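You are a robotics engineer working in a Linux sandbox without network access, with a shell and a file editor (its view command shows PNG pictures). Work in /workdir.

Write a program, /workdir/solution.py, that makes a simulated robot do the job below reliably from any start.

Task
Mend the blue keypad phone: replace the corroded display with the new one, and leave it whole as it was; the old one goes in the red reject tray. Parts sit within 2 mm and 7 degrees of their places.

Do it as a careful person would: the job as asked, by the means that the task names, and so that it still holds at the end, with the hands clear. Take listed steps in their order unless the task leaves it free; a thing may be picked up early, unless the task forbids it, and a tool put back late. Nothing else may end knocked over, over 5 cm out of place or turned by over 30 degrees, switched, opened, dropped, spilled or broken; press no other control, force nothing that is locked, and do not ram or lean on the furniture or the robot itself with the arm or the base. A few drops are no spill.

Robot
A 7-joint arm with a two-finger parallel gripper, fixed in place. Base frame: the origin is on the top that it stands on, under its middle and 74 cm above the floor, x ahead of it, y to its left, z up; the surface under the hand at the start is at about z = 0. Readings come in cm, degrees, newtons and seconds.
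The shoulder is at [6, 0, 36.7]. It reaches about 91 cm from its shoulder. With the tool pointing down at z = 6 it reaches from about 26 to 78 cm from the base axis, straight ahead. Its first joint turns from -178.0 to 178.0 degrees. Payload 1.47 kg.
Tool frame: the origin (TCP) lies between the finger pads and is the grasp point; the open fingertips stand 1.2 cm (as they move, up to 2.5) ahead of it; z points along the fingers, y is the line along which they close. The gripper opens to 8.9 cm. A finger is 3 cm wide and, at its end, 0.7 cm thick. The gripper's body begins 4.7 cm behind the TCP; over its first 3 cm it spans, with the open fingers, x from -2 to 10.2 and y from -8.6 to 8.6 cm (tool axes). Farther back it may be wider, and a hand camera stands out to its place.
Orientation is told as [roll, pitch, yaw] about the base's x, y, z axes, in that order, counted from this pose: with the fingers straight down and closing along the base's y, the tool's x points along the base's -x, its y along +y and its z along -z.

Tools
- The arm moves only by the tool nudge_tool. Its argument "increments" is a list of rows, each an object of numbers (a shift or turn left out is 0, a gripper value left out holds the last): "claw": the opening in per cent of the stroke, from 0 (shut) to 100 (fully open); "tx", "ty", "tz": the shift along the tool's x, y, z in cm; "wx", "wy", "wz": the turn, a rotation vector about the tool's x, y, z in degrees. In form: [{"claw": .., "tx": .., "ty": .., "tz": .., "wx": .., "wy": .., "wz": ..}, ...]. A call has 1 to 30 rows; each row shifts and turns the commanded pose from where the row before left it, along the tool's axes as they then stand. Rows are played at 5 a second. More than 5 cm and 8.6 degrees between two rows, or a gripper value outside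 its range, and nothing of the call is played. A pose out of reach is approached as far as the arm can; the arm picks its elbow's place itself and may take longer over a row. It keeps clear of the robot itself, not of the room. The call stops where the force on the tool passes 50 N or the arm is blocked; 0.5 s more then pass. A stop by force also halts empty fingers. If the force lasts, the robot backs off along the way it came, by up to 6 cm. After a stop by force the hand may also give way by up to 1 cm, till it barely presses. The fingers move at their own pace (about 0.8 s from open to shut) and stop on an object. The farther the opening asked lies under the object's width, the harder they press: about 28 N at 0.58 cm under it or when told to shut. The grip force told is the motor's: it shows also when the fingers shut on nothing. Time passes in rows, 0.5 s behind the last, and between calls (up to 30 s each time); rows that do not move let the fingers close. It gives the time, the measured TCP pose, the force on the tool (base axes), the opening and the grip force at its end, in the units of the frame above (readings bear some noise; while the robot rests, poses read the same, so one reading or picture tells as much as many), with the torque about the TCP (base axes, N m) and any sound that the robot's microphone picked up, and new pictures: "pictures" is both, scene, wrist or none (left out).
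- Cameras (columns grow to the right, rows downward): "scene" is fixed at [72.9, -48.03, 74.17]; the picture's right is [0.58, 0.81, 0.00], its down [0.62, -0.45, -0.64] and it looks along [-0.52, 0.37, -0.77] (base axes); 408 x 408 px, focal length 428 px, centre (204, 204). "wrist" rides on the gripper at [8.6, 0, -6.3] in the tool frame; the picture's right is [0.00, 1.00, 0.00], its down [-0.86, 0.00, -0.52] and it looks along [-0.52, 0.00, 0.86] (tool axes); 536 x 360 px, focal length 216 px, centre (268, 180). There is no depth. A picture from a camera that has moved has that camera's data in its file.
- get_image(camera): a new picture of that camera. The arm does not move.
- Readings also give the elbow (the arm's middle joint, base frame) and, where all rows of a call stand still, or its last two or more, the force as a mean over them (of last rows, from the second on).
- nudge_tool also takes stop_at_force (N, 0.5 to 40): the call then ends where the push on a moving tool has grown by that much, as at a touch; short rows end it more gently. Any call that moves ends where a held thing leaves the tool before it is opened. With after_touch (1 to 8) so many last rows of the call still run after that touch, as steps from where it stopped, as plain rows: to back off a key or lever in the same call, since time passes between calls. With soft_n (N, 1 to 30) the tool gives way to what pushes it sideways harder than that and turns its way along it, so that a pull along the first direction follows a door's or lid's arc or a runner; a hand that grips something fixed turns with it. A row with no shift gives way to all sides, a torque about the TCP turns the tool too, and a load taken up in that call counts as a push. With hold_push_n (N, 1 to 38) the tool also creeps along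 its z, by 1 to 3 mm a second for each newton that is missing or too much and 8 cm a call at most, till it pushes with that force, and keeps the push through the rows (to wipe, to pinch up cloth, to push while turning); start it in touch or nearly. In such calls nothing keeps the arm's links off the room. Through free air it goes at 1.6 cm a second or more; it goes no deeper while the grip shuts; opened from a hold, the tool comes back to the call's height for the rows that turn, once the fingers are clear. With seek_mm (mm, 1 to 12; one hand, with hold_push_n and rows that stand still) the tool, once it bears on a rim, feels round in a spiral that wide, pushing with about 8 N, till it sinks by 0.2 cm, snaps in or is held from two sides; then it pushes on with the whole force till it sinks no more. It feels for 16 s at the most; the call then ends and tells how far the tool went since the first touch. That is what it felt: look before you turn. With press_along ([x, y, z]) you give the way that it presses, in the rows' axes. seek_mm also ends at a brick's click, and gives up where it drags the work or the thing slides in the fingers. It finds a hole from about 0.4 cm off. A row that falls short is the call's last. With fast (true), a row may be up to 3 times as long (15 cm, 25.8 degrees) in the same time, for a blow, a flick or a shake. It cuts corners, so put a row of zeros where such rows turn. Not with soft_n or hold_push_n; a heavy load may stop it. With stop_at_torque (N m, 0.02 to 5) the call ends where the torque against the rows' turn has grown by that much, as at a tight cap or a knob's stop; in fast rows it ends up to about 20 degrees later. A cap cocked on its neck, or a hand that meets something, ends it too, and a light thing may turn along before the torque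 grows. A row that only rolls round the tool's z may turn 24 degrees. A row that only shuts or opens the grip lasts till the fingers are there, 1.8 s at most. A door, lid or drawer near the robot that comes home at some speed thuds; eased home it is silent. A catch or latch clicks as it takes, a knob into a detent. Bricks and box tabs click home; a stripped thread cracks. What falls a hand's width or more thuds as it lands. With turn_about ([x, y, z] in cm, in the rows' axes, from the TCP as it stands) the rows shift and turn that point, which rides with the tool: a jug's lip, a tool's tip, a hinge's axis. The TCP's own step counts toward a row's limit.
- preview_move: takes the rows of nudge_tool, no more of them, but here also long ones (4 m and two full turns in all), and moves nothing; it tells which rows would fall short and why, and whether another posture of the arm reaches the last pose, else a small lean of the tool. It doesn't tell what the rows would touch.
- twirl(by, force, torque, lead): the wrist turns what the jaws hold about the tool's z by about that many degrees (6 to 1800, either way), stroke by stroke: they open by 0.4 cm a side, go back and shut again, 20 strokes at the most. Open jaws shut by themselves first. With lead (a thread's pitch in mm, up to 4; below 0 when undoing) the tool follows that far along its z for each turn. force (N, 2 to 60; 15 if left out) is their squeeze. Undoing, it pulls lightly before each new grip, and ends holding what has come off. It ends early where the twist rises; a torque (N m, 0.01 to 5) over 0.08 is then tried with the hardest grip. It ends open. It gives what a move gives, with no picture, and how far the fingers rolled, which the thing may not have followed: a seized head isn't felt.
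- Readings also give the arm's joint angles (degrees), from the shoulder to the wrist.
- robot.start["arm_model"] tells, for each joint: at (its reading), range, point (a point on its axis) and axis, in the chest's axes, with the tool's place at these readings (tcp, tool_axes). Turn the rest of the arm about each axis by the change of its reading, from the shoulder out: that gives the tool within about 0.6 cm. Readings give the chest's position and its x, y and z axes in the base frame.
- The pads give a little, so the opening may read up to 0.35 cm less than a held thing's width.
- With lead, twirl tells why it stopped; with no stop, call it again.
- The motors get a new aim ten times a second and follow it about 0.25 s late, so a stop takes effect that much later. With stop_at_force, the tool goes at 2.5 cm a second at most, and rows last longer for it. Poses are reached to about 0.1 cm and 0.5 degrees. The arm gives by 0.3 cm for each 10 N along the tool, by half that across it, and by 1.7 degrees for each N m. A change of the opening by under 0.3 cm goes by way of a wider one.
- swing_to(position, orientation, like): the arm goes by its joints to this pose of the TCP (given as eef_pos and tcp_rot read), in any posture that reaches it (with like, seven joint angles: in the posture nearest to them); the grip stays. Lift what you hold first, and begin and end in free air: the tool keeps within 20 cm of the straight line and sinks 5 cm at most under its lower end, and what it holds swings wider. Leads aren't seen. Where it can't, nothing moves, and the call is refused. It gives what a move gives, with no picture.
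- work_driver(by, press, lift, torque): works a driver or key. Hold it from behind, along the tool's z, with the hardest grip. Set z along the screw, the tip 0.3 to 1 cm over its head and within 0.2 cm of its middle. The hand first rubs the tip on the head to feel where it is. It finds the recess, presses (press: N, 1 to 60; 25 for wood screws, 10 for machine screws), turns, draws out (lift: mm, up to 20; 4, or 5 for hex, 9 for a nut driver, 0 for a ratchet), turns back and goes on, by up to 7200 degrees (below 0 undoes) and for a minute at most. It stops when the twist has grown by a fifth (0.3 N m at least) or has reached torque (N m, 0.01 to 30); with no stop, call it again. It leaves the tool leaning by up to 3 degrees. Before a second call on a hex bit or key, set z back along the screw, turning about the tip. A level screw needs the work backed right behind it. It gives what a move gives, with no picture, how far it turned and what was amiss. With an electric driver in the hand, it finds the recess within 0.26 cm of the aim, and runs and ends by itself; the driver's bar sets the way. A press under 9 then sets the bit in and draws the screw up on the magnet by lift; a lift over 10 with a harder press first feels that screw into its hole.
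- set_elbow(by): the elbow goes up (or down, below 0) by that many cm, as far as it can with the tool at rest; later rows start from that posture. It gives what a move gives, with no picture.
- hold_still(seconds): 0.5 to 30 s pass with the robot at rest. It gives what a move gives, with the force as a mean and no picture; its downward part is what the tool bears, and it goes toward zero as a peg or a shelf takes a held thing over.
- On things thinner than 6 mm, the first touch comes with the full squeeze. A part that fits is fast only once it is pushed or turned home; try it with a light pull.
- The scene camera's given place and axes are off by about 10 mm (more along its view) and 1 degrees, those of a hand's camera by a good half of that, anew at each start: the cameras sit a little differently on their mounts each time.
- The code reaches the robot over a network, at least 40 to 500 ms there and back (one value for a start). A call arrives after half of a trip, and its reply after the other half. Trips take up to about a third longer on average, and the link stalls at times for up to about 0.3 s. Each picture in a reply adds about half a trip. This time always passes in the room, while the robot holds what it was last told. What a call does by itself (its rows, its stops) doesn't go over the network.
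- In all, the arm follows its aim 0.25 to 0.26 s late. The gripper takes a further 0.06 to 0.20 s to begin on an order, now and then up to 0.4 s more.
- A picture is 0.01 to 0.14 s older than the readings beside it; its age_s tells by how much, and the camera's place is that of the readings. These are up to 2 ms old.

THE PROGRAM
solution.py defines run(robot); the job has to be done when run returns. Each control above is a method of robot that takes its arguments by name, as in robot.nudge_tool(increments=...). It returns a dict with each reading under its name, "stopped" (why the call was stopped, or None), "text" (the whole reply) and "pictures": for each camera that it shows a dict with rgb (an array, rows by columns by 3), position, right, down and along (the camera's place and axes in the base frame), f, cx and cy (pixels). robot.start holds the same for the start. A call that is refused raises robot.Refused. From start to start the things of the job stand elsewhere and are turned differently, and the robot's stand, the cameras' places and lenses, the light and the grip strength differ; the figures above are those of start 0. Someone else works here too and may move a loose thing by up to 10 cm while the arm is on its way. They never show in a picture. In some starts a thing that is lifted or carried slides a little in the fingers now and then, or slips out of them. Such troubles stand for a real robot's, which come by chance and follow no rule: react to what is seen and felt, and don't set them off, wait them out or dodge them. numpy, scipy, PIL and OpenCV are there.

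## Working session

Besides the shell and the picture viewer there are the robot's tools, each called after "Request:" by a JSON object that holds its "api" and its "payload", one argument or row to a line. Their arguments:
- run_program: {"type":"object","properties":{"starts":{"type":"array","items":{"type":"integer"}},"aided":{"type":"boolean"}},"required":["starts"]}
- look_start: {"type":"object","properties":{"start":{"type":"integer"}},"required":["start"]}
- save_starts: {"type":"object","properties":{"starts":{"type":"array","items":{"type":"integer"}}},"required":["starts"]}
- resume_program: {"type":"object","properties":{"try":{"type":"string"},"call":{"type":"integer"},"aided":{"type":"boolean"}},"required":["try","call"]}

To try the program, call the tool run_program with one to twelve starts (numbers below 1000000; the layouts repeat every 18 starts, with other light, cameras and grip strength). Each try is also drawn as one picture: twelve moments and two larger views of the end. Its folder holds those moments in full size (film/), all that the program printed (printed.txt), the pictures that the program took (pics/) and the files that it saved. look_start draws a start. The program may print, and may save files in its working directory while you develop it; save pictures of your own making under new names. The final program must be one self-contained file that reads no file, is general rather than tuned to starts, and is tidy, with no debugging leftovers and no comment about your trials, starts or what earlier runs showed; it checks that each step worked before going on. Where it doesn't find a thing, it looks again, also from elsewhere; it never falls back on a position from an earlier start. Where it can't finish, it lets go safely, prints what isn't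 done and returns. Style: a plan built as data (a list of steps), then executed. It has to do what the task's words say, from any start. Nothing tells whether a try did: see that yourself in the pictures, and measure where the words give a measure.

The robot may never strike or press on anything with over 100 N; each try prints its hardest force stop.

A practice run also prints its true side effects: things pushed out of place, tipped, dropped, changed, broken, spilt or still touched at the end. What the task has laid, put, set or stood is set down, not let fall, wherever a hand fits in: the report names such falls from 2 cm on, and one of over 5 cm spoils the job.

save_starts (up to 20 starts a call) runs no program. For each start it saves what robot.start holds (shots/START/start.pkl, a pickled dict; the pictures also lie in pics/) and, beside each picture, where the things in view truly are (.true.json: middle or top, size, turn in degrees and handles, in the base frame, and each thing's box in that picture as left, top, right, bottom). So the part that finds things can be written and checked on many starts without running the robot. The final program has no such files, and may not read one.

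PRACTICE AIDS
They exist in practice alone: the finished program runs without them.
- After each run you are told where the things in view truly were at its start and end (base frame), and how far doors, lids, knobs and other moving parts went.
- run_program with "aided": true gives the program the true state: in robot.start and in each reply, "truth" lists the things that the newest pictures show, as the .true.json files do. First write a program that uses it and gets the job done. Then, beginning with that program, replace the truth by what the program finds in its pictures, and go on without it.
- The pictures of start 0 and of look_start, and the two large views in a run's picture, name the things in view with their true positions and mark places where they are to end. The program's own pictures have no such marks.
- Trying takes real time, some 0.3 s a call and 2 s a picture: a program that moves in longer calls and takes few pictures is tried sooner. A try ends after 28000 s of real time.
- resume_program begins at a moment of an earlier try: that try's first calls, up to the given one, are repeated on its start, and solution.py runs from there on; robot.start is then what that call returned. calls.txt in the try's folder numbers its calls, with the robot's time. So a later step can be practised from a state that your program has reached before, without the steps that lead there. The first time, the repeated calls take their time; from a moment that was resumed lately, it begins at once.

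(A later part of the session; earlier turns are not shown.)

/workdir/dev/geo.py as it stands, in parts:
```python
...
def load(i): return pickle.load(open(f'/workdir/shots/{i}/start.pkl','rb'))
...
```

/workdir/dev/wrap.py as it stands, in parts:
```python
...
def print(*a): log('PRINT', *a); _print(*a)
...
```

```bash
cd /workdir && ls runs | tail -5; ls runs/023_start16 | head -80; cut -c1-230 runs/023_start16/log.txt
```

```text
021_start4
021_start9
022_start16
022_start29
023_start16
003.pkl
005.pkl
007.pkl
009.pkl
011.pkl
012.pkl
015.pkl
018.pkl
019.pkl
022.pkl
025.pkl
028.pkl
038.pkl
041.pkl
051.pkl
054.pkl
064.pkl
067.pkl
075.pkl
077.pkl
079.pkl
084.pkl
087.pkl
090.pkl
093.pkl
098.pkl
105.pkl
113.pkl
116.pkl
calls.txt
film
film.png
log.txt
pics
printed.txt
solution.py
[    0 c  0 cpu   1]     search phone fascia 1.07 (34.59 10.24 0.02 yaw -0.1 tilt 0.1) 1.07 (34.60 10.24 -0.01 yaw 179.9 tilt 0.3) 
[    0 c  0 cpu   1]     search phone fascia 0.99 (36.35 9.18 -0.01 yaw 0.5 tilt 0.4) 0.98 (36.33 9.21 -0.07 yaw -179.6 tilt 0.3) 
[    9 c  3 cpu   2]       picture wrist 
[    9 c  3 cpu   3]     search phone fascia 1.10 (35.29 9.74 -0.01 yaw -0.1 tilt 0.4) 1.10 (35.28 9.74 -0.06 yaw 179.9 tilt 0.3) 0.44 (47.97 26.64 0.11 yaw -15.4 tilt 0.4) 0.44 (47.98 26.66 -0.02 yaw 163.8 tilt 0.1) TRUE (35.00 1
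[    9 c  3 cpu   4]     search leaflet 0.85 (-0.14 12.87 0.04 yaw -1.1 tilt 0.2) 0.61 (4.02 12.76 -0.06 yaw -0.8 tilt 0.1) 0.49 (16.51 10.69 0.05 yaw -7.8 tilt 0.6) 0.37 (-0.64 18.25 0.06 yaw -33.1 tilt 0.4) TRUE (-0.31 22.66 0.0
[    9 c  3 cpu   4] PRINT Done: find the phone.
[   13 c  5 cpu   4]       picture wrist 
[   15 c  7 cpu   4]       picture wrist 
[   17 c  9 cpu   4]       picture wrist 
[   19 c 11 cpu   4]       picture wrist 
[   19 c 11 cpu   6]     calibrate 5 [ 0.12  0.48  0.28  0.43 -0.41 -0.7 ] phone [34.93  9.94  0.  ] 0.30585430570048855 q [np.float64(1.11), np.float64(1.03), np.float64(0.97), np.float64(0.9), np.float64(0.95)] dir [np.float64(0
[   19 c 11 cpu   8]     track leaflet 5 q 0.68 (-0.12 12.73 0.12 yaw -0.3 tilt 0.5) from (0.30 12.68 0.00 yaw -1.5 tilt 0.0) TRUE (0.19 22.46 0.00 yaw -0.3 tilt 0)
[   19 c 11 cpu   8] PRINT Done: measure the phone and the room around it.
[   19 c 12 cpu   8]       picture scene 
[   19 c 12 cpu   8]     search new display 0.93 (22.91 -2.39 -0.02 yaw -32.3 tilt 0.3) 0.67 (23.73 -4.46 3.47 yaw -4.8 tilt 0.5) TRUE (21.56 -2.25 1.30 yaw -32.3 tilt 0)
[   27 c 15 cpu   9]       picture wrist 
[   27 c 15 cpu   9]   look_at (22.91 -2.39 -0.02 yaw -0.3 tilt 0.0) 10 ('(20.84 -2.58 9.90 yaw -0.4 tilt 0.2)', 'psi -9')
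[   27 c 15 cpu   9]     search new display 1.12 (21.38 -2.32 1.18 yaw -32.1 tilt 1.5) 1.11 (21.39 -2.32 1.19 yaw -33.1 tilt 2.5) 0.73 (21.99 -2.63 2.58 yaw -20.1 tilt 6.0) TRUE (21.56 -2.25 1.30 yaw -32.3 tilt 0)
[   31 c 18 cpu  10]       picture wrist 
[   31 c 18 cpu  10]   look_at (21.38 -2.32 1.18 yaw -0.3 tilt 0.0) 10 ('(21.49 -2.25 10.07 yaw 59.9 tilt 0.1)', 'psi 51')
[   31 c 18 cpu  10]     search new display 0.98 (21.34 -2.58 0.95 yaw -36.4 tilt 20.2) 0.92 (21.46 -2.41 1.14 yaw -28.4 tilt 8.1) TRUE (21.56 -2.25 1.30 yaw -32.3 tilt 0)
[   31 c 18 cpu  11]     track new display 2 q 1.05 (21.46 -2.32 1.32 yaw -32.5 tilt 0.8) from (21.38 -2.32 1.18 yaw -32.1 tilt 1.5) TRUE (21.56 -2.25 1.30 yaw -32.3 tilt 0)
[   31 c 18 cpu  11]     track new display 2 q 1.05 (21.46 -2.32 1.32 yaw -32.6 tilt 0.9) from (21.39 -2.32 1.19 yaw -33.1 tilt 2.5) TRUE (21.56 -2.25 1.30 yaw -32.3 tilt 0)
[   31 c 18 cpu  11]     track new display 2 q 1.05 (21.47 -2.32 1.33 yaw -32.3 tilt 0.4) from (21.99 -2.63 2.58 yaw -20.1 tilt 6.0) TRUE (21.56 -2.25 1.30 yaw -32.3 tilt 0)
[   31 c 18 cpu  12]     track new display 2 q 1.05 (21.49 -2.33 1.40 yaw -32.0 tilt 2.3) from (21.34 -2.58 0.95 yaw -36.4 tilt 20.2) TRUE (21.56 -2.25 1.30 yaw -32.3 tilt 0)
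[   31 c 18 cpu  12]     track new display 2 q 1.05 (21.46 -2.32 1.32 yaw -32.4 tilt 0.5) from (21.46 -2.41 1.14 yaw -28.4 tilt 8.1) TRUE (21.56 -2.25 1.30 yaw -32.3 tilt 0)
[   31 c 18 cpu  12]     track new display 2 q 1.05 (21.46 -2.32 1.32 yaw -32.5 tilt 0.8) from (21.47 -2.32 1.33 yaw -32.3 tilt 0.4) TRUE (21.56 -2.25 1.30 yaw -32.3 tilt 0)
[   31 c 19 cpu  12]       picture scene 
[   31 c 19 cpu  13]     search red reject tray 1.07 (-17.48 3.44 -0.02 yaw -164.6 tilt 0.9) 1.07 (-17.47 3.50 -0.02 yaw 15.0 tilt 0.2) TRUE (-18.41 4.36 0.00 yaw 14.7 tilt 0)
[   38 c 22 cpu  13]       picture wrist 
[   38 c 22 cpu  13]   look_at (-17.48 3.44 -0.02 yaw -0.3 tilt 0.0) 10 ('(-13.53 5.36 9.84 yaw 59.8 tilt 0.3)', 'psi 15')
[   38 c 22 cpu  14]     search red reject tray 1.02 (-18.62 4.28 -0.05 yaw -164.6 tilt 0.3) 0.98 (-18.08 4.38 -0.04 yaw 14.0 tilt 0.3) 0.68 (-18.39 4.84 -0.01 yaw -146.6 tilt 0.4) TRUE (-18.41 4.36 0.00 yaw 14.7 tilt 0)
[   44 c 25 cpu  14]       picture wrist 
[   44 c 25 cpu  14]   look_at (-18.62 4.28 -0.05 yaw -0.3 tilt 0.0) 10 ('(-16.62 8.38 10.07 yaw -30.2 tilt 0.4)', 'psi -86')
[   44 c 25 cpu  15]     search red reject tray 1.07 (-18.56 4.28 -0.15 yaw -165.1 tilt 0.4) 1.05 (-18.32 4.34 -0.04 yaw 14.9 tilt 0.6) TRUE (-18.41 4.36 0.00 yaw 14.7 tilt 0)
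[   44 c 25 cpu  15]     track red reject tray 2 q 1.06 (-18.61 4.26 -0.13 yaw -165.0 tilt 0.8) from (-18.62 4.28 -0.05 yaw -164.6 tilt 0.3) TRUE (-18.41 4.36 0.00 yaw 14.7 tilt 0)
[   44 c 25 cpu  15]     track red reject tray 2 q 1.00 (-18.24 4.36 -0.12 yaw 14.9 tilt 0.2) from (-18.08 4.38 -0.04 yaw 14.0 tilt 0.3) TRUE (-18.41 4.36 0.00 yaw 14.7 tilt 0)
[   44 c 25 cpu  16]     track red reject tray 2 q 1.05 (-18.61 4.27 -0.12 yaw -164.9 tilt 0.7) from (-18.39 4.84 -0.01 yaw -146.6 tilt 0.4) TRUE (-18.41 4.36 0.00 yaw 14.7 tilt 0)
[   44 c 25 cpu  16]     track red reject tray 2 q 1.05 (-18.64 4.25 -0.17 yaw -165.0 tilt 0.4) from (-18.56 4.28 -0.15 yaw -165.1 tilt 0.4) TRUE (-18.41 4.36 0.00 yaw 14.7 tilt 0)
[   44 c 25 cpu  16]     track red reject tray 2 q 1.00 (-18.30 4.35 -0.07 yaw 14.7 tilt 0.8) from (-18.32 4.34 -0.04 yaw 14.9 tilt 0.6) TRUE (-18.41 4.36 0.00 yaw 14.7 tilt 0)
[   44 c 25 cpu  17]     track red reject tray 2 q 1.06 (-18.62 4.26 -0.14 yaw -165.0 tilt 0.9) from (-18.61 4.26 -0.13 yaw -165.0 tilt 0.8) TRUE (-18.41 4.36 0.00 yaw 14.7 tilt 0)
[   44 c 25 cpu  17] PRINT Done: find the new display and the reject tray.
[   44 c 25 cpu  17]   choose battery cover OnTable ((5.6, 0.1, 0, 0.0, False, 0, False, 0.0), 6.6, 'psi -19')
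[   50 c 28 cpu  17]       picture wrist 
[   50 c 28 cpu  18]     track blue battery cover 1 q 1.02 (0.22 0.01 3.43 yaw 0.0 tilt 0.7) from (-0.00 0.00 3.30 yaw 0.0 tilt 0.0) TRUE (0.07 0.06 3.30 yaw -0.3 tilt 0)
[   54 c 30 cpu  18]     feel False F 2.5 miss [0.06 0.01 0.06] None
[   59 c 32 cpu  18]       EVENT None ['heard: pop']
[   63 c 34 cpu  18]   carried to (15.00 -10.50 0.00 yaw 0.0 tilt 0.0) at (15.11 -10.47 3.11 yaw 0.2 tilt 0.4)
[   66 c 35 cpu  18]     feel True F 2.5 miss [-0.07 -0.06  0.14] (14.93 -10.55 0.14 yaw -0.0 tilt 0.1)
[   69 c 38 cpu  18]       picture wrist 
[   69 c 38 cpu  19]     track blue battery cover 1 q 1.03 (14.78 -10.62 0.03 yaw -0.0 tilt 0.5) from (14.93 -10.55 0.14 yaw -0.0 tilt 0.0) TRUE (14.81 -10.51 0.00 yaw -0.3 tilt 0)
[   69 c 38 cpu  19] PRINT Done: take off the battery cover.
[   69 c 38 cpu  19]   choose inner housing OnTable ((5.4, 0.4, 0, 0.0, False, 0, False, 0.0), 6.4, 'psi -19')
[   73 c 41 cpu  19]       picture wrist 
[   73 c 41 cpu  20]     track grey inner housing 1 q 1.07 (-0.01 0.02 1.99 yaw -0.0 tilt 0.3) from (-0.00 0.00 1.90 yaw 0.0 tilt 0.0) TRUE (0.07 0.06 1.90 yaw -0.3 tilt 0)
[   77 c 43 cpu  20]     feel False F 2.5 miss [ 0.06 -0.06  0.12] None
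[   81 c 45 cpu  20]       EVENT None ['heard: pop']
[   85 c 47 cpu  20]   carried to (-1.50 -12.00 0.00 yaw 0.0 tilt 0.0) at (-1.53 -12.08 3.26 yaw -0.0 tilt 0.1)
[   88 c 48 cpu  20]     feel True F 2.5 miss [0.06 0.   0.15] (-1.44 -11.99 0.15 yaw -0.0 tilt 0.1)
[   91 c 51 cpu  20]       picture wrist 
[   91 c 51 cpu  21]     track grey inner housing 1 q 0.97 (-1.44 -12.04 0.09 yaw 0.2 tilt 0.3) from (-1.44 -11.99 0.15 yaw -0.0 tilt 0.0) TRUE (-1.40 -11.93 0.00 yaw -0.3 tilt 0)
[   91 c 51 cpu  21] PRINT Done: take out the inner housing with the battery.
[   91 c 51 cpu  21]   choose circuit board OnBattery ((4.5, -0.35, 0, 0.0, False, 0, False, 0.0), 5.5, 'psi -19')
[   94 c 54 cpu  21]       picture wrist 
[   94 c 54 cpu  21]     track red circuit board 1 q 1.06 (0.03 -0.02 2.60 yaw 0.0 tilt 0.6) from (-0.00 0.00 2.50 yaw 0.0 tilt 0.0) TRUE (0.17 0.06 2.50 yaw -0.3 tilt 0)
[   98 c 56 cpu  21]     feel False F 2.5 miss [0.03 0.04 0.04] None
[  105 c 60 cpu  21]   carried to (0.35 -12.03 2.10 yaw 0.2 tilt 0.3) at (0.31 -12.10 3.41 yaw 0.2 tilt 0.4)
[  107 c 61 cpu  21]     feel True F 2.5 miss [0.13 0.   0.05] (0.48 -12.03 2.15 yaw 0.1 tilt 0.4)
[  110 c 64 cpu  21]       picture wrist 
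[  110 c 64 cpu  22]     track red circuit board 1 q 1.04 (0.44 -12.07 2.03 yaw 0.3 tilt 0.5) from (0.48 -12.03 2.15 yaw 0.1 tilt 0.0) TRUE (0.60 -12.04 2.00 yaw 0.7 tilt 0)
[  110 c 64 cpu  22] PRINT Done: lift out the circuit board.
[  110 c 64 cpu  23]       preview 19 row 19 (row 19: the arm would meet the robot's body; short by 0.8 cm and 1.0 degrees; no clear posture reaches
[  110 c 64 cpu  23]   choose corroded display InTray ((3.8, 0.08, 0.0, 0.0, False, -15, False, 2.8266666666666667), 4.8, 'psi -21')
[  115 c 67 cpu  23]       picture wrist 
[  115 c 67 cpu  23]     track corroded display 1 q 1.13 (-3.01 0.02 2.01 yaw -0.0 tilt 0.4) from (-3.00 0.00 2.00 yaw 0.0 tilt 0.0) TRUE (-2.93 0.08 2.00 yaw -0.3 tilt 0)
[  119 c 69 cpu  23]     feel False F 2.5 miss [ 0.04  0.02 -0.03] None
[  133 c 74 cpu  23]   carried to (-18.62 4.26 0.26 yaw -165.0 tilt 0.9) at (-18.61 4.28 3.27 yaw -165.1 tilt 1.2)
[  133 c 75 cpu  23]       picture wrist 
[  133 c 75 cpu  24]     track red reject tray 1 q 0.04 (-18.54 4.28 -0.14 yaw -165.2 tilt 0.9) from (-18.62 4.26 -0.14 yaw -165.0 tilt 0.9) TRUE (-18.41 4.36 0.00 yaw 14.7 tilt 0)
[  136 c 77 cpu  24]       picture wrist 
[  136 c 77 cpu  24]   look_at (-18.62 4.26 -0.14 yaw -0.3 tilt 0.0) 10 ('(-12.57 4.24 7.01 yaw 119.8 tilt 0.1)', 'psi 79')
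[  136 c 77 cpu  25]     search red reject tray 0.85 (-18.46 4.50 -0.02 yaw 15.3 tilt 0.1) 0.84 (-18.49 4.54 -0.06 yaw -165.1 tilt 0.7) 0.63 (-18.51 4.50 -0.03 yaw 179.2 tilt 0.7) TRUE (-18.41 4.36 0.00 yaw 14.7 tilt 0)
[  141 c 79 cpu  25]       picture wrist 
[  141 c 79 cpu  25]   look_at (-18.46 4.50 -0.02 yaw -0.3 tilt 0.0) 10 ('(-14.48 6.47 6.97 yaw 29.9 tilt 0.1)', 'psi -18')
[  141 c 79 cpu  25]     search red reject tray 0.68 (-18.65 4.21 -0.02 yaw -165.1 tilt 0.7) 0.64 (-18.66 4.18 0.00 yaw 15.0 tilt 0.4) TRUE (-18.41 4.36 0.00 yaw 14.7 tilt 0)
[  141 c 79 cpu  25]     track red reject tray 2 q 0.72 (-18.66 4.44 0.01 yaw 15.2 tilt 0.5) from (-18.46 4.50 -0.02 yaw 15.3 tilt 0.1) TRUE (-18.41 4.36 0.00 yaw 14.7 tilt 0)
[  141 c 79 cpu  26]     track red reject tray 2 q 0.71 (-18.71 4.49 -0.03 yaw -165.2 tilt 0.8) from (-18.49 4.54 -0.06 yaw -165.1 tilt 0.7) TRUE (-18.41 4.36 0.00 yaw 14.7 tilt 0)
[  141 c 79 cpu  26]     track red reject tray 2 q 0.72 (-18.68 4.49 -0.03 yaw -165.1 tilt 1.0) from (-18.51 4.50 -0.03 yaw 179.2 tilt 0.7) TRUE (-18.41 4.36 0.00 yaw 14.7 tilt 0)
[  141 c 79 cpu  26]     track red reject tray 2 q 0.72 (-18.68 4.49 -0.02 yaw -165.0 tilt 0.9) from (-18.65 4.21 -0.02 yaw -165.1 tilt 0.7) TRUE (-18.41 4.36 0.00 yaw 14.7 tilt 0)
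[  141 c 79 cpu  26]     track red reject tray 2 q 0.68 (-18.69 4.45 0.07 yaw 15.0 tilt 0.4) from (-18.66 4.18 0.00 yaw 15.0 tilt 0.4) TRUE (-18.41 4.36 0.00 yaw 14.7 tilt 0)
[  141 c 79 cpu  26]     track red reject tray 2 q 0.72 (-18.68 4.50 -0.03 yaw -165.1 tilt 1.1) from (-18.68 4.49 -0.03 yaw -165.1 tilt 1.0) TRUE (-18.41 4.36 0.00 yaw 14.7 tilt 0)
[  149 c 80 cpu  26]   carried to (-18.07 4.14 0.37 yaw -165.1 tilt 1.1) at (-18.08 4.26 3.20 yaw -165.3 tilt 1.1)
[  152 c 81 cpu  26]     feel True F 2.5 miss [-0.02 -0.14  0.13] (-18.10 4.00 0.50 yaw -165.4 tilt 1.1)
[  155 c 84 cpu  27]       picture wrist 
[  155 c 84 cpu  27]     track corroded display 1 q -0.23 (-18.28 3.96 0.48 yaw -165.4 tilt 0.1) from (-18.10 4.00 0.50 yaw -165.4 tilt 0.0) TRUE (-18.21 3.96 0.40 yaw -165.3 tilt 0)
[  162 c 87 cpu  27]       picture wrist 
[  162 c 87 cpu  27]   look_at (-18.10 4.00 0.50 yaw -0.3 tilt 0.0) 10 ('(-14.16 6.01 9.98 yaw 59.3 tilt 0.2)', 'psi 12')
[  162 c 87 cpu  28]     search corroded display 1.10 (-18.38 3.61 0.13 yaw -166.5 tilt 4.4) 0.92 (-18.86 3.34 -0.17 yaw -141.3 tilt 14.8) 0.65 (-16.48 6.57 4.34 yaw -150.8 tilt 23.9) TRUE (-18.21 3.96 0.40 yaw -165.3 tilt 0)
[  168 c 90 cpu  28]       picture wrist 
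[  168 c 90 cpu  28]   look_at (-18.38 3.61 0.13 yaw -0.3 tilt 0.0) 10 ('(-12.29 5.53 9.98 yaw 149.7 tilt 0.1)', 'psi 107')
[  168 c 90 cpu  29]     search corroded display 1.10 (-18.22 3.85 0.51 yaw -164.8 tilt 4.5) 0.94 (-18.62 3.26 -0.67 yaw -179.1 tilt 31.6) TRUE (-18.21 3.96 0.40 yaw -165.3 tilt 0)
[  168 c 90 cpu  29]     track corroded display 2 q 1.10 (-18.22 3.81 0.45 yaw -165.4 tilt 3.6) from (-18.38 3.61 0.13 yaw -166.5 tilt 4.4) TRUE (-18.21 3.96 0.40 yaw -165.3 tilt 0)
[  168 c 90 cpu  29]     track corroded display 2 q 1.10 (-18.22 3.82 0.46 yaw -165.0 tilt 2.7) from (-18.86 3.34 -0.17 yaw -141.3 tilt 14.8) TRUE (-18.21 3.96 0.40 yaw -165.3 tilt 0)
[  168 c 90 cpu  29]     track corroded display 2 q 0.44 (-16.88 5.77 3.26 yaw -154.0 tilt 16.1) from (-16.48 6.57 4.34 yaw -150.8 tilt 23.9) TRUE (-18.21 3.96 0.40 yaw -165.3 tilt 0)
[  168 c 90 cpu  30]     track corroded display 2 q 1.10 (-18.22 3.82 0.46 yaw -165.4 tilt 3.7) from (-18.22 3.85 0.51 yaw -164.8 tilt 4.5) TRUE (-18.21 3.96 0.40 yaw -165.3 tilt 0)
[  168 c 90 cpu  30]     track corroded display 2 q 1.10 (-18.22 3.81 0.44 yaw -165.5 tilt 3.4) from (-18.62 3.26 -0.67 yaw -179.1 tilt 31.6) TRUE (-18.21 3.96 0.40 yaw -165.3 tilt 0)
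[  168 c 90 cpu  30]     track corroded display 2 q 1.10 (-18.22 3.82 0.45 yaw -165.4 tilt 3.6) from (-18.22 3.82 0.46 yaw -165.4 tilt 3.7) TRUE (-18.21 3.96 0.40 yaw -165.3 tilt 0)
[  168 c 90 cpu  30] PRINT Done: put the corroded display in the reject tray.
[  168 c 90 cpu  30]   choose new display InPhone ((3.8, 0.15, 0, 0.0, False, 0, False, 0.0), 4.8, 'psi -41')
[  179 c 93 cpu  30]       picture wrist 
[  179 c 93 cpu  30]     track new display 1 q 1.05 (21.40 -2.25 1.26 yaw -32.2 tilt 0.6) from (21.46 -2.32 1.32 yaw -32.5 tilt 0.8) TRUE (21.56 -2.25 1.30 yaw -32.3 tilt 0)
[  180 c 94 cpu  30] PRINT Trying again: the hand did not get where it was sent.
[  181 c 95 cpu  31]       preview 2 row 1 (row 1: joint 7 at its end (1 is at the shoulder); short by 2.0 cm and 1.0 degrees; another posture of t
[  181 c 95 cpu  31]       preview 2 row 1 (row 1: joint 7 at its end (1 is at the shoulder); short by 2.0 cm and 1.0 degrees; another posture of t
[  181 c 95 cpu  31]       preview 2 row 1 (row 1: joint 7 at its end (1 is at the shoulder); short by 2.0 cm and 1.0 degrees; another posture of t
[  181 c 95 cpu  31]       preview 2 row 1 (row 1: joint 7 at its end (1 is at the shoulder); short by 2.0 cm and 1.0 degrees; another posture of t
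[  181 c 95 cpu  31]       preview 2 row 1 (row 1: joint 7 at its end (1 is at the shoulder); short by 2.0 cm and 1.0 degrees; another posture of t
[  181 c 95 cpu  31]       preview 2 row 1 (row 1: joint 7 at its end (1 is at the shoulder); short by 2.0 cm and 1.0 degrees; another posture of t
[  181 c 95 cpu  31]   choose new display InPhone ((3.8, 0.15, 0, 0.0, False, 0, False, 0.0), 4.8, 'psi 139')
[  189 c 98 cpu  31]       picture wrist 
[  189 c 98 cpu  31]     track new display 1 q 0.94 (21.73 -2.38 1.13 yaw -31.7 tilt 4.3) from (21.40 -2.25 1.26 yaw -32.2 tilt 0.6) TRUE (21.56 -2.25 1.30 yaw -32.3 tilt 0)
[  193 c100 cpu  31]     feel False F 2.5 miss [-0.01 -0.06  0.08] None
[  202 c104 cpu  31]   carried to (-3.00 0.00 2.00 yaw 0.0 tilt 0.0) at (-2.88 -0.06 3.48 yaw 0.2 tilt 0.1)
[  202 c105 cpu  31]       picture wrist 
[  202 c105 cpu  32]     track new display 1 q 0.99 (-3.09 -0.05 3.57 yaw 0.5 tilt 4.5) from (-2.88 -0.06 3.48 yaw 0.2 tilt 0.1) TRUE (-3.13 -0.02 3.40 yaw 0.7 tilt 4)
[  202 c105 cpu  32]   in hand [-0.23  0.01  0.01 -0.27 -4.47  0.34] w 3.83
[  206 c107 cpu  32]     feel True F 2.5 miss [-0.    0.05  0.14] (-3.00 0.05 2.14 yaw 0.0 tilt 0.2)
[  211 c110 cpu  32]     feel True F 2.5 miss [ 0.07 -0.09  0.12] (-2.93 -0.09 2.12 yaw 0.0 tilt 0.2)
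[  214 c113 cpu  32]       picture wrist 
[  214 c113 cpu  32]     track new display 1 q 1.15 (-2.83 -0.10 2.04 yaw 0.7 tilt 2.6) from (-2.93 -0.09 2.12 yaw 0.0 tilt 0.0) TRUE (-2.93 -0.12 2.00 yaw -0.3 tilt 3)
[  214 c113 cpu  32]   choose new display InPhone ((3.8, 0.15, 0, 0.0, False, 0, False, 0.0), 4.8, 'psi -20')
[  222 c116 cpu  32]       picture wrist 
[  222 c116 cpu  33]     track new display 1 q 1.21 (-2.99 -0.20 2.11 yaw -0.3 tilt 2.2) from (-2.83 -0.10 2.04 yaw 0.7 tilt 2.6) TRUE (-2.93 -0.12 2.00 yaw -0.3 tilt 3)
[  226 c118 cpu  33]     feel False F 2.5 miss [-0.06  0.06  0.04] None
[  227 c119 cpu  33] PRINT Trying again: the fingers did not close on the new display.
[  228 c120 cpu  33]       EVENT stopped in row 3: the held thing left the tool; the commanded pose is now the measured one []
[  228 c120 cpu  33] PRINT Stopped: the part slipped out of the fingers.
[  228 c120 cpu  33] PRINT Not done: seat the new display; put the circuit board back on its pins; snap the inner housing back; snap the battery cover back; move the hand clear.
[  228 c120 cpu  33] END
```

```bash
cd /workdir && head -c 1500 runs/023_start16/calls.txt; echo; tail -c 2500 runs/023_start16/calls.txt; cat dev/vt.py; cat dev/lay.py
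```

```text
1 8.0 s nudge_tool
2 8.8 s nudge_tool
3 8.8 s get_image
4 11.5 s preview_move
5 12.8 s nudge_tool
6 12.9 s get_image
7 13.0 s preview_move
8 14.9 s nudge_tool
9 15.0 s get_image
10 15.1 s preview_move
11 17.1 s nudge_tool
12 17.1 s get_image
13 17.2 s preview_move
14 19.2 s nudge_tool
15 19.2 s get_image
16 22.9 s get_image
17 24.7 s nudge_tool
18 24.8 s preview_move
19 26.7 s nudge_tool
20 26.7 s get_image
21 28.6 s nudge_tool
22 28.6 s preview_move
23 31.2 s nudge_tool
24 31.2 s get_image
25 33.9 s get_image
26 35.7 s nudge_tool
27 35.8 s preview_move
28 38.2 s nudge_tool
29 38.3 s get_image
30 40.5 s nudge_tool
31 40.5 s preview_move
32 44.1 s nudge_tool
33 44.2 s get_image
34 47.3 s preview_move
35 47.4 s preview_move
36 48.7 s nudge_tool
37 50.4 s nudge_tool
38 50.5 s get_image
39 52.0 s nudge_tool
40 54.5 s nudge_tool
41 55.9 s nudge_tool
42 58.6 s nudge_tool
43 59.4 s nudge_tool
44 60.1 s preview_move
45 62.9 s nudge_tool
46 66.0 s nudge_tool
47 67.3 s nudge_tool
48 69.1 s nudge_tool
49 69.1 s get_image
50 70.1 s preview_move
51 70.2 s preview_move
52 71.7 s nudge_tool
53 73.3 s nudge_tool
54 73.3 s get_image
55 74.7 s nudge_tool
56 77.3 s nudge_tool
57 78.7 s nudge_tool
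58 81.4 s nudge_tool
59 82.5 s nudge_tool
60 83.0 s preview_move
61 84.7 s nudge_tool
62 87.8 s nudge_tool
63 89.0 s nudge_tool
64 90.7 s nudge_tool
65 90.8 s get_image
66 91.4 s preview_move
67 91.5 s preview_move
68 92.9 s nudge_tool
69 94.0 s nudge_tool
70 94.1 s get_image
71 95.6 s nudge_tool
72 98
age
50 70.1 s preview_move
51 70.2 s preview_move
52 71.7 s nudge_tool
53 73.3 s nudge_tool
54 73.3 s get_image
55 74.7 s nudge_tool
56 77.3 s nudge_tool
57 78.7 s nudge_tool
58 81.4 s nudge_tool
59 82.5 s nudge_tool
60 83.0 s preview_move
61 84.7 s nudge_tool
62 87.8 s nudge_tool
63 89.0 s nudge_tool
64 90.7 s nudge_tool
65 90.8 s get_image
66 91.4 s preview_move
67 91.5 s preview_move
68 92.9 s nudge_tool
69 94.0 s nudge_tool
70 94.1 s get_image
71 95.6 s nudge_tool
72 98.1 s nudge_tool
73 99.5 s nudge_tool
74 102.3 s nudge_tool
75 103.0 s nudge_tool
76 103.1 s preview_move
77 104.9 s nudge_tool
78 107.2 s nudge_tool
79 108.6 s nudge_tool
80 110.3 s nudge_tool
81 110.4 s get_image
82 111.7 s preview_move
83 111.8 s preview_move
84 112.0 s preview_move
85 113.3 s nudge_tool
86 114.8 s nudge_tool
87 114.9 s get_image
88 116.3 s nudge_tool
89 118.9 s nudge_tool
90 120.2 s nudge_tool
91 123.0 s nudge_tool
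92 123.7 s nudge_tool
93 123.9 s preview_move
94 131.1 s nudge_tool
95 132.7 s nudge_tool
96 132.7 s get_image
97 133.2 s preview_move
98 136.2 s nudge_tool
99 136.3 s get_image
100 137.1 s preview_move
101 140.7 s nudge_tool
102 140.7 s get_image
103 142.6 s preview_move
104 149.0 s nudge_tool
105 151.8 s nudge_tool
106 153.1 s nudge_tool
107 154.9 s nudge_tool
108 154.9 s get_image
109 157.0 s nudge_tool
110 157.1 s preview_move
111 162.4 s nudge_tool
112 162.5 s get_image
113 164.4 s nudge_tool
114 164.5 s preview_move
115 168.0 s nudge_tool
116 168.1 s get_image
117 170.2 s preview_move
118 170.2 s preview_move
119 171.8 s nudge_tool
120 178.8 s nudge_tool
121 178.8 s get_image
122 180.1 s nudge_tool
123 181.2 s nudge_tool
124 181.3 s preview_move
125 181.4 s preview_move
126 181.4 s preview_move
127 181.5 s preview_move
128 181.6 s preview_move
129 181.7 s preview_move
130 181.8 s preview_move
131 181.9 s preview_move
132 182.8 s nudge_tool
133 189.2 s nudge_tool
134 189.3 s get_image
135 190.8 s nudge_tool
136 193.4 s nudge_tool
137 194.8 s nudge_tool
138 197.5 s nudge_tool
139 198.5 s nudge_tool
140 198.7 s preview_move
141 202.3 s nudge_tool
142 202.3 s get_image
143 204.5 s nudge_tool
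144 206.4 s nudge_tool
145 208.0 s nudge_tool
146 208.8 s nudge_tool
147 210.7 s nudge_tool
148 211.9 s nudge_tool
149 213.7 s nudge_tool
150 213.7 s get_image
151 214.3 s preview_move
152 214.4 s preview_move
153 215.3 s nudge_tool
154 221.6 s nudge_tool
155 221.7 s get_image
156 223.2 s nudge_tool
157 225.8 s nudge_tool
158 227.1 s nudge_tool
159 228.2 s nudge_tool
import sys,glob,pickle,time; sys.path.insert(0,'/workdir/dev')
for f in ("p1","p2","p3","p4","p5"): exec(open(f'/workdir/src/{f}.py').read())
np.set_printoptions(precision=2,suppress=True,linewidth=200)
def toolpose(l):
    T=np.eye(4); T[:3,:3]=Rotation.from_euler('xyz',l['tcp_rot'],degrees=True).as_matrix()@np.diag([-1.,1,-1]); T[:3,3]=l['eef_pos']; return T
def mkview(d,cam):
    v=View(d['pic'],cam); v.tool=toolpose(d['last']); v.truth={t['name']:t for t in d.get('truth') or []}
    for b in fingers(d['last']['width']): v.hide(place(v.tool,corners(b)),2)
    return v
def lv(f,cam):
    v=mkview(pickle.load(open(f,'rb')),cam); v.name=f; return v
def draw(v,items,k=3,crop=None,mask=True):
    im=cv2.resize(np.clip(v.rgb,0,255).astype(np.uint8)[...,::-1],None,fx=k,fy=k,interpolation=cv2.INTER_CUBIC)
    if mask:
        c,_=cv2.findContours(cv2.resize((v.open==0).astype(np.uint8),None,fx=k,fy=k),cv2.RETR_LIST,cv2.CHAIN_APPROX_SIMPLE); cv2.drawContours(im,c,-1,(255,0,255),1)
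    for sh,T in items:
        i,px,n=visible_edges(sh,T,v)
        for p,nn in zip(px,n):
            t=nn[::-1]*[1,-1]*1.2
            cv2.line(im,tuple(np.round(((p-t)*k-.5)*16).astype(int)),tuple(np.round(((p+t)*k-.5)*16).astype(int)),(0,255,0),1,cv2.LINE_AA,4)
    if crop: im=im[crop[1]*k:crop[3]*k,crop[0]*k:crop[2]*k]
    return np.ascontiguousarray(im)
def grid(ims,cols,out='/workdir/a.png'):
    h=max(i.shape[0] for i in ims);w=max(i.shape[1] for i in ims)
    M=np.zeros((h*((len(ims)+cols-1)//cols),w*cols,3),np.uint8)
    for k,i in enumerate(ims): M[h*(k//cols):h*(k//cols)+i.shape[0],w*(k%cols):w*(k%cols)+i.shape[1]]=i
    cv2.imwrite(out,M)
def old_calibrate(views,T,cam,free_phone=True):
    for v in views: v.own=track(PHONE,T,[v],(.6,.6,.5,1,1,2))[0]
    M=[measure_edges(PHONE,v.own,v,1.5) for v in views]
    for it in range(3):
        def err(x):
            E=cam.error@twist(x[:6]); P=T@pose(x[6],x[7],yaw=x[8]) if free_phone else T
            return np.concatenate([edge_errors(PHONE,P,v,m,v.given@E) for v,m in zip(views,M)])
        r=least_squares(err,np.zeros(9),loss='soft_l1',f_scale=.4); x=r.x
        cam.error=cam.error@twist(x[:6]); T=T@pose(x[6],x[7],yaw=x[8]) if free_phone else T
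        M=[measure_edges(PHONE,T,v,1.5) for v in views]
    return T,np.median(np.abs(r.fun))

from lay import lay
def startviews(i):
    s=pickle.load(open(f'/workdir/shots/{i}/start.pkl','rb'))
    sc=View(s['pictures']['scene'],Camera()); wr=mkview(dict(pic=s['pictures']['wrist'],last=s),Camera())
    return s,sc,wr
def tpose(t,z=None):
    return pose(t['centre'][0],t['centre'][1],t['foot_top_z'][0] if z is None else z,yaw=t['yaw'])
def err(T,F,sym=360):
    o=offset(T,F); h=(heading(F)-heading(T)+sym/2)%sym-sym/2
    return np.r_[place(inverse(T),F[None,:3,3])[0],h,tilt(F)]
import json,numpy as np,glob
def lay(i):
    W={}
    for c in('wrist','scene'):
        for t in json.load(open(f'/workdir/shots/{i}/pics/000_{c}.true.json'))['things']: W[t['name']]=t
    return W
if __name__=='__main__':
  for i in range(18):
    W=lay(i); t=W.get('blue battery cover'); o=np.array(t['centre'][:2]); a=np.radians(t['yaw']); R=np.array([[np.cos(a),np.sin(a)],[-np.sin(a),np.cos(a)]])
    s=f"{i:2d} phone {o} yaw {t['yaw']:6.1f} J1 {np.round(R@([6,0]-o),0)} |"
    for n in('new display','red reject tray'):
        if n in W:
            u=W[n]; s+=f" {n[:3]} base {u['centre'][:2]} r={np.hypot(u['centre'][0]-6,u['centre'][1]):.1f} rel {np.round(R@(u['centre'][:2]-o),1)} {(u['yaw']-t['yaw']+180)%360-180:.0f} |"
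    print(s)
```

```bash
cd /workdir && python - <<'E'
import pickle,numpy as np
np.set_printoptions(precision=1,suppress=True,linewidth=200)
for i in range(18):
    s=pickle.load(open(f'shots/{i}/start.pkl','rb'))
    k=[x for x in s if 'joint' in x][0]
    print(i,np.array(s['eef_pos']),np.array(s['tcp_rot']),np.array(s[k]),np.array(s['elbow']))
print(s.keys()); print(s['arm_model']); print(s['text'])
E
python dev/lay.py
cat > solution.py <<'E'
import numpy as np
def run(robot):
    print(robot.start['text'])
    r=robot.hold_still(seconds=0.5); print(r['text'])
    print(robot.preview_move(increments=[dict(tz=1.5)])['text'])
    print(robot.set_elbow(by=10)['text'])
    print(robot.preview_move(increments=[dict(tz=1.5)])['text'])
E
```

```text
0 [ 30.4 -21.6  25.1] [0. 0. 0.] [-46.6 -22.5   5.  152.2   2.5  50.2 136.4] [ 1.8  5.  66. ]
1 [ 44.9 -11.5  30.9] [0.  0.  0.1] [-104.9  -53.4   69.8  127.8   49.6   81.6  123.6] [16.4 20.5 55.6]
2 [ -0.6 -40.   34.9] [0. 0. 0.] [-105.2  -13.2    5.4  127.2    1.3   65.9   79.5] [ 6.9  1.6 66.4]
3 [ -8.9 -38.1  29.4] [0. 0. 0.] [-115.7   -9.2    4.3  132.7    0.8   56.5   68. ] [ 6.2 -0.8 66.3]
4 [35.4 16.8 30.9] [0. 0. 0.] [  56.6  -27.1  -24.4  143.6  -12.3   61.9 -139.5] [ 2.8 -8.7 64.7]
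5 [ 10.3 -52.1  30.1] [0. 0. 0.] [-80.5  11.4  -5.2 107.2   1.2  61.4  93.8] [  7.4 -10.7  64.3]
6 [27.8 29.4 28.6] [0. 0. 0.] [  46.4  -17.3    6.8  141.5    2.4   55.7 -128.5] [ 3.1 -2.2 66.2]
7 [  8.1 -40.2  33.4] [0. 0. 0.] [-92.5 -13.1   5.1 129.5   1.3  63.5  91.9] [ 6.4  1.5 66.3]
8 [ 13.6 -35.6  33.2] [0. 0. 0.] [-83.8 -20.6   5.2 136.6   2.   63.9 100.2] [ 5.9  5.2 66.2]
9 [17.7 45.  25.8] [0. 0. 0.] [  69.8    3.9    5.7  124.4   -0.5   51.7 -104.2] [ 7.8  6.8 65.4]
10 [35.1 14.8 34.4] [0. 0. 0.] [  57.6  -32.5  -26.   140.7  -14.6   69.7 -139.7] [  1.6 -11.4  63.8]
11 [ -0.5 -37.4  33.9] [0. 0. 0.] [-106.3  -17.8    5.9  133.     2.    64.7   78.4] [ 7.4  3.6 66.1]
12 [ 39.2 -27.2  29.9] [0. 0. 0.] [-45.   -5.7   5.5 128.1   0.7  57.6 140.1] [ 8.1 -1.4 66.5]
13 [ -4.7 -38.9  34.4] [0. 0. 0.] [-108.7  -13.3    3.1  128.1    0.8   65.2   73.9] [ 7.   1.8 66.4]
14 [ 13.8 -45.7  25.6] [0. 0. 0.] [-77.8   3.7  -2.5 125.    0.2  51.3  99.5] [ 7.3 -7.  65.5]
15 [ 16.5 -33.7  29.7] [0. 0. 0.] [-78.1 -20.7   5.  142.6   2.   58.  105.5] [ 5.3  5.3 65.8]
16 [43.3 12.7 32.2] [0. 0. 0.] [  94.3  -38.   -63.9  130.3  -35.5   72.4 -131.7] [ 12.2 -15.9  61.2]
17 [ 26.1 -24.2  30.9] [0. 0. 0.] [-56.3 -29.9   5.5 147.7   3.1  62.1 127. ] [ 0.5  8.6 64.7]
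dict_keys(['stopped', 'text', 't', 'eef_pos', 'tcp_rot', 'contact_force', 'wrist_torque', 'width', 'finger_force', 'joint angles', 'elbow', 'chest position', 'chest axes', 'pictures', 'arm_model'])
{'at': [-56.34, -29.91, 5.54, 147.69, 3.12, 62.14, 127.02], 'range': [[-175.0, 175.0], [-116.0, 118.0], [-175.0, 175.0], [-3.0, 181.0], [-175.0, 175.0], [-95.0, 178.0], [-175.0, 175.0]], 'point': [[6.0, 0.0, 0.0], [6.0, 0.0, 0.0], [-2.1, 12.16, 25.4], [0.83, 8.67, 28.01], [21.57, -18.14, 18.84], [21.57, -18.14, 18.84], [26.15, -24.21, 9.14]], 'axis': [[0.0, 0.0, 1.0], [0.8324, 0.5542, 0.0], [-0.2764, 0.4151, 0.8668], [0.7821, 0.6213, -0.0482], [0.5321, -0.706, -0.4673], [0.7986, 0.6019, 0.0], [0.0, 0.0, -1.0]], 'slides': [False, False, False, False, False, False, False], 'tcp': [26.15, -24.21, -5.84], 'tool_axes': [[-1.0, 0.0002, 0.0], [0.0002, 1.0, 0.0], [0.0, 0.0, -1.0]]}
t: 0.0
eef_pos: [26.14, -24.21, 30.86]
tcp_rot: [0.0, 0.0, 0.0]
contact_force: [-0.4, 0.4, -0.4]
wrist_torque: [0.04, 0.0, 0.0]
width: 8.88
finger_force: 0.0
joint angles: [-56.3, -29.9, 5.5, 147.7, 3.1, 62.1, 127.0]
elbow: [0.52, 8.61, 64.71]
chest position: [0.02, -0.01, 36.69]
chest axes: [[1.0, -0.0002, 0.0], [0.0002, 1.0, 0.0], [0.0, 0.0, 1.0]]
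 0 phone [ 35. -10.] yaw    0.0 J1 [-29.  10.] | new base [54.2, -9.5] r=49.1 rel [19.2  0.5] 17 | red base [16.5, -15.5] r=18.7 rel [-18.5  -5.5] -7 |
 1 phone [ 17.7 -24.7] yaw  135.0 J1 [26. -9.] | new base [6.0, -16.9] r=16.9 rel [13.8  2.8] 28 |
 2 phone [ 10.6 -24.7] yaw  135.0 J1 [ 21. -14.] | new base [-7.5, -15.8] r=20.8 rel [19.1  6.5] 11 | red base [23.9, -41.2] r=44.9 rel [-21.1   2.3] 32 |
 3 phone [ 10.6 -24.7] yaw  135.0 J1 [ 21. -14.] | new base [-4.5, -16.7] r=19.7 rel [16.3  5. ] -15 | red base [25.2, -35.2] r=40.1 rel [-17.7  -2.9] -29 |
 4 phone [ 25. -10.] yaw  180.0 J1 [ 19. -10.] | new base [7.0, -16.1] r=16.1 rel [18.   6.1] -2 |
 5 phone [ 10.6 -24.7] yaw  135.0 J1 [ 21. -14.] | new base [-5.2, -16.7] r=20.1 rel [16.8  5.5] -27 | red base [26.2, -40.6] r=45.3 rel [-22.3   0.2] 38 |
 6 phone [24.7 10.6] yaw -135.0 J1 [21. -6.] | new base [20.7, -2.5] r=14.9 rel [12.1  6.4] 12 | red base [37.9, 19.9] r=37.6 rel [-15.9   2.8] -8 |
 7 phone [ 10.6 -24.7] yaw  135.0 J1 [ 21. -14.] | new base [-2.7, -19.6] r=21.4 rel [13.   5.8] 28 | red base [27.5, -44.9] r=49.8 rel [-26.2   2.3] -12 |
 8 phone [ 17.7 -24.7] yaw  135.0 J1 [26. -9.] | new base [6.2, -16.9] r=16.9 rel [13.6  2.6] -36 | red base [28.2, -39.6] r=45.4 rel [-18.    3.1] -15 |
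 9 phone [24.7 17.7] yaw -135.0 J1 [26. -1.] | new base [24.3, -4.7] r=18.9 rel [16.1 15.6] 10 | red base [34.0, 34.5] r=44.4 rel [-18.5  -5.3] 0 |
10 phone [24.7 17.7] yaw -135.0 J1 [26. -1.] | new base [18.1, 2.0] r=12.3 rel [15.8  6.4] 31 | red base [37.7, 37.7] r=49.3 rel [-23.3  -4.9] 23 |
11 phone [ 10. -35.] yaw  -90.0 J1 [-35.  -4.] | new base [12.7, -55.8] r=56.2 rel [20.8  2.7] 36 | red base [12.3, -18.6] r=19.6 rel [-16.4   2.3] -25 |
12 phone [ 17.7 -24.7] yaw  135.0 J1 [26. -9.] | new base [1.6, -18.1] r=18.6 rel [16.1  6.7] -24 | red base [34.8, -41.6] r=50.6 rel [-24.   -0.1] -36 |
13 phone [ 17.7 -24.7] yaw  135.0 J1 [26. -9.] | new base [4.8, -19.1] r=19.1 rel [13.1  5.2] -13 |
14 phone [ 14.1 -28.3] yaw  135.0 J1 [ 26. -14.] | new base [3.0, -18.1] r=18.3 rel [15.1  0.6] -31 | red base [35.2, -40.3] r=49.8 rel [-23.4  -6.4] 9 |
15 phone [ 17.7 -24.7] yaw  135.0 J1 [26. -9.] | new base [1.2, -18.1] r=18.7 rel [16.3  7. ] -3 | red base [36.6, -41.1] r=51.2 rel [-25.   -1.8] 16 |
16 phone [35. 10.] yaw    0.0 J1 [-29. -10.] | new base [56.5, 7.8] r=51.1 rel [21.5 -2.2] -32 | red base [16.5, 14.2] r=17.7 rel [-18.5   4.2] 15 |
17 phone [30. -5.] yaw  180.0 J1 [24. -5.] | new base [16.7, -5.6] r=12.1 rel [13.3  0.6] 39 |
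```

Request:
{"api": "resume_program", "payload": {
  "try": "023_start16",
  "call": 120,
  "aided": true
}}

```text
start 16: the program ran to its end; ended at 180 s after 4 calls; force stops 0; side effects: none; picture: runs/024_start16/film.png
truly, at the start (base frame, cm): new display middle [56.5, 7.8, 1.6], turned -32.0 degrees; phone fascia middle [35.0, 10.0, 2.2], turned 0.0 degrees; grey inner housing middle [35.0, 10.0, 2.7], turned 0.0 degrees; blue battery cover middle [35.0, 10.0, 3.7], turned 0.0 degrees; tray top [16.5, 14.2, 0.4], turned 15.0 degrees; leaflet middle [35.0, 32.4, 13.3], turned 0.0 degrees; small parts board middle [56.5, 7.8, 0.7], turned -32.0 degrees; red reject tray middle [16.5, 14.2, 1.0], turned 15.0 degrees
truly, at the end (base frame, cm): keypad middle [37.6, 10.0, 2.2], turned 0.0 degrees; new display middle [56.5, 7.8, 1.6], turned -32.0 degrees; red circuit board middle [35.6, -2.0, 2.2], turned 1.0 degrees; round speaker middle [31.7, -2.1, 2.4], turned -1.0 degrees; phone fascia middle [35.0, 10.0, 2.2], turned 0.0 degrees; grey inner housing middle [33.6, -2.1, 0.9], turned 0.0 degrees; blue battery cover middle [49.7, -0.6, 0.4], turned 0.0 degrees; corroded display middle [16.7, 13.7, 0.7], turned -164.0 degrees; tray top [16.5, 14.1, 0.4], turned 15.0 degrees; small parts board middle [56.5, 7.8, 0.7], turned -32.0 degrees; leaflet middle [35.0, 32.4, 13.3], turned 0.0 degrees; red reject tray middle [16.5, 14.1, 1.0], turned 15.0 degrees
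t: 178.0
eef_pos: [56.28, 7.8, 7.35]
tcp_rot: [0.0, 0.0, 148.3]
contact_force: [-0.3, 0.7, -0.3]
wrist_torque: [0.04, 0.0, -0.04]
width: 4.82
finger_force: 0.0
joint angles: [45.1, 90.0, -82.9, 81.3, -91.1, -82.9, 175.7]
elbow: [30.41, 17.32, 36.28]
joints allow a turn about the tool's z of: [0.0, -350.0]
chest position: [-0.01, 0.02, 36.7]
chest axes: [[1.0, 0.0, 0.0], [0.0, 1.0, 0.0], [0.0, 0.0, 1.0]]
t: 179.0
eef_pos: [56.29, 7.81, 7.39]
tcp_rot: [-0.1, 0.1, 148.3]
contact_force: [0.1, -0.6, 0.6]
mean force: [0.05, -0.05, 0.13]
wrist_torque: [-0.01, -0.02, -0.03]
width: 4.82
finger_force: 0.0
joint angles: [45.2, 89.9, -82.8, 81.4, -91.1, -82.9, 175.5]
elbow: [30.41, 17.32, 36.28]
chest position: [-0.01, 0.02, 36.7]
chest axes: [[1.0, 0.0, 0.0], [0.0, 1.0, 0.0], [0.0, 0.0, 1.0]]
would fall short: row 1 (row 1: joint 7 at its end (1 is at the shoulder); short by 1.4 cm and 1.0 degrees; another posture of the arm reaches the last pose)
t: 179.9
eef_pos: [56.29, 7.81, 7.38]
tcp_rot: [-0.1, 0.1, 148.3]
contact_force: [0.0, -0.2, 0.1]
wrist_torque: [0.0, -0.02, -0.01]
width: 4.82
finger_force: 0.1
joint angles: [45.2, 89.9, -82.8, 81.4, -91.1, -82.9, 175.5]
elbow: [30.41, 17.32, 36.28]
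out of reach, approached as far as the arm can: row 1
chest position: [-0.01, 0.02, 36.7]
chest axes: [[1.0, 0.0, 0.0], [0.0, 1.0, 0.0], [0.0, 0.0, 1.0]]
would fall short: row 1 (row 1: joint 7 at its end (1 is at the shoulder); short by 1.4 cm and 1.0 degrees; another posture of the arm reaches the last pose)
```

```bash
cd /workdir && for d in runs/*; do echo "$d $(wc -l < $d/solution.py) $(wc -l < $d/printed.txt)"; done; ls dev; grep -l "0.02\|0.03" runs/*/solution.py | head -30
```

```text
runs/002_start0 70 15
runs/003_start0 71 47
runs/004_start0 75 28
runs/005_start0 76 40
runs/006_start0 78 38
runs/007_start0 89 22
runs/008_start0 97 83
runs/009_start0 94 55
runs/010_start0 130 46
runs/010_start11 130 70
runs/010_start16 130 44
runs/010_start18 130 45
runs/011_start17 101 0
runs/011_start6 101 0
runs/012_start0 96 0
runs/013_start16 79 0
runs/014_start16 75 0
runs/015_start16 93 0
runs/016_start16 68 0
runs/017_start16 68 0
runs/018_start16 68 0
runs/019_start16 68 0
runs/020_start10 92 9
runs/020_start17 92 9
runs/020_start4 92 9
runs/020_start9 92 9
runs/021_start10 92 0
runs/021_start17 92 0
runs/021_start4 92 0
runs/021_start9 92 0
runs/022_start16 99 0
runs/022_start29 99 0
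runs/023_start16 1383 11
runs/024_start16 7 38
build.sh
calib0.py
col.py
col2.py
e0.npy
e1.py
e10.py
e11.py
e12.py
e13.py
e14.py
e15.py
e16.npy
e16.py
e2.py
e3.py
e4.py
e5.py
e6.py
e7.py
e8.py
e9.py
geo.py
geofit.py
kin.py
lay.py
lib.py
lib2.py
mont.py
orth.py
t1.py
t2.py
t3.py
t4.py
t5.py
t6.py
vt.py
wrap.py
runs/007_start0/solution.py
runs/008_start0/solution.py
runs/009_start0/solution.py
runs/010_start0/solution.py
runs/010_start11/solution.py
runs/010_start16/solution.py
runs/010_start18/solution.py
runs/011_start17/solution.py
runs/011_start6/solution.py
runs/012_start0/solution.py
runs/013_start16/solution.py
runs/014_start16/solution.py
runs/015_start16/solution.py
runs/016_start16/solution.py
runs/017_start16/solution.py
runs/018_start16/solution.py
runs/019_start16/solution.py
runs/020_start10/solution.py
runs/020_start17/solution.py
runs/020_start4/solution.py
runs/020_start9/solution.py
runs/021_start10/solution.py
runs/021_start17/solution.py
runs/021_start4/solution.py
runs/021_start9/solution.py
runs/022_start16/solution.py
runs/022_start29/solution.py
runs/023_start16/solution.py
```

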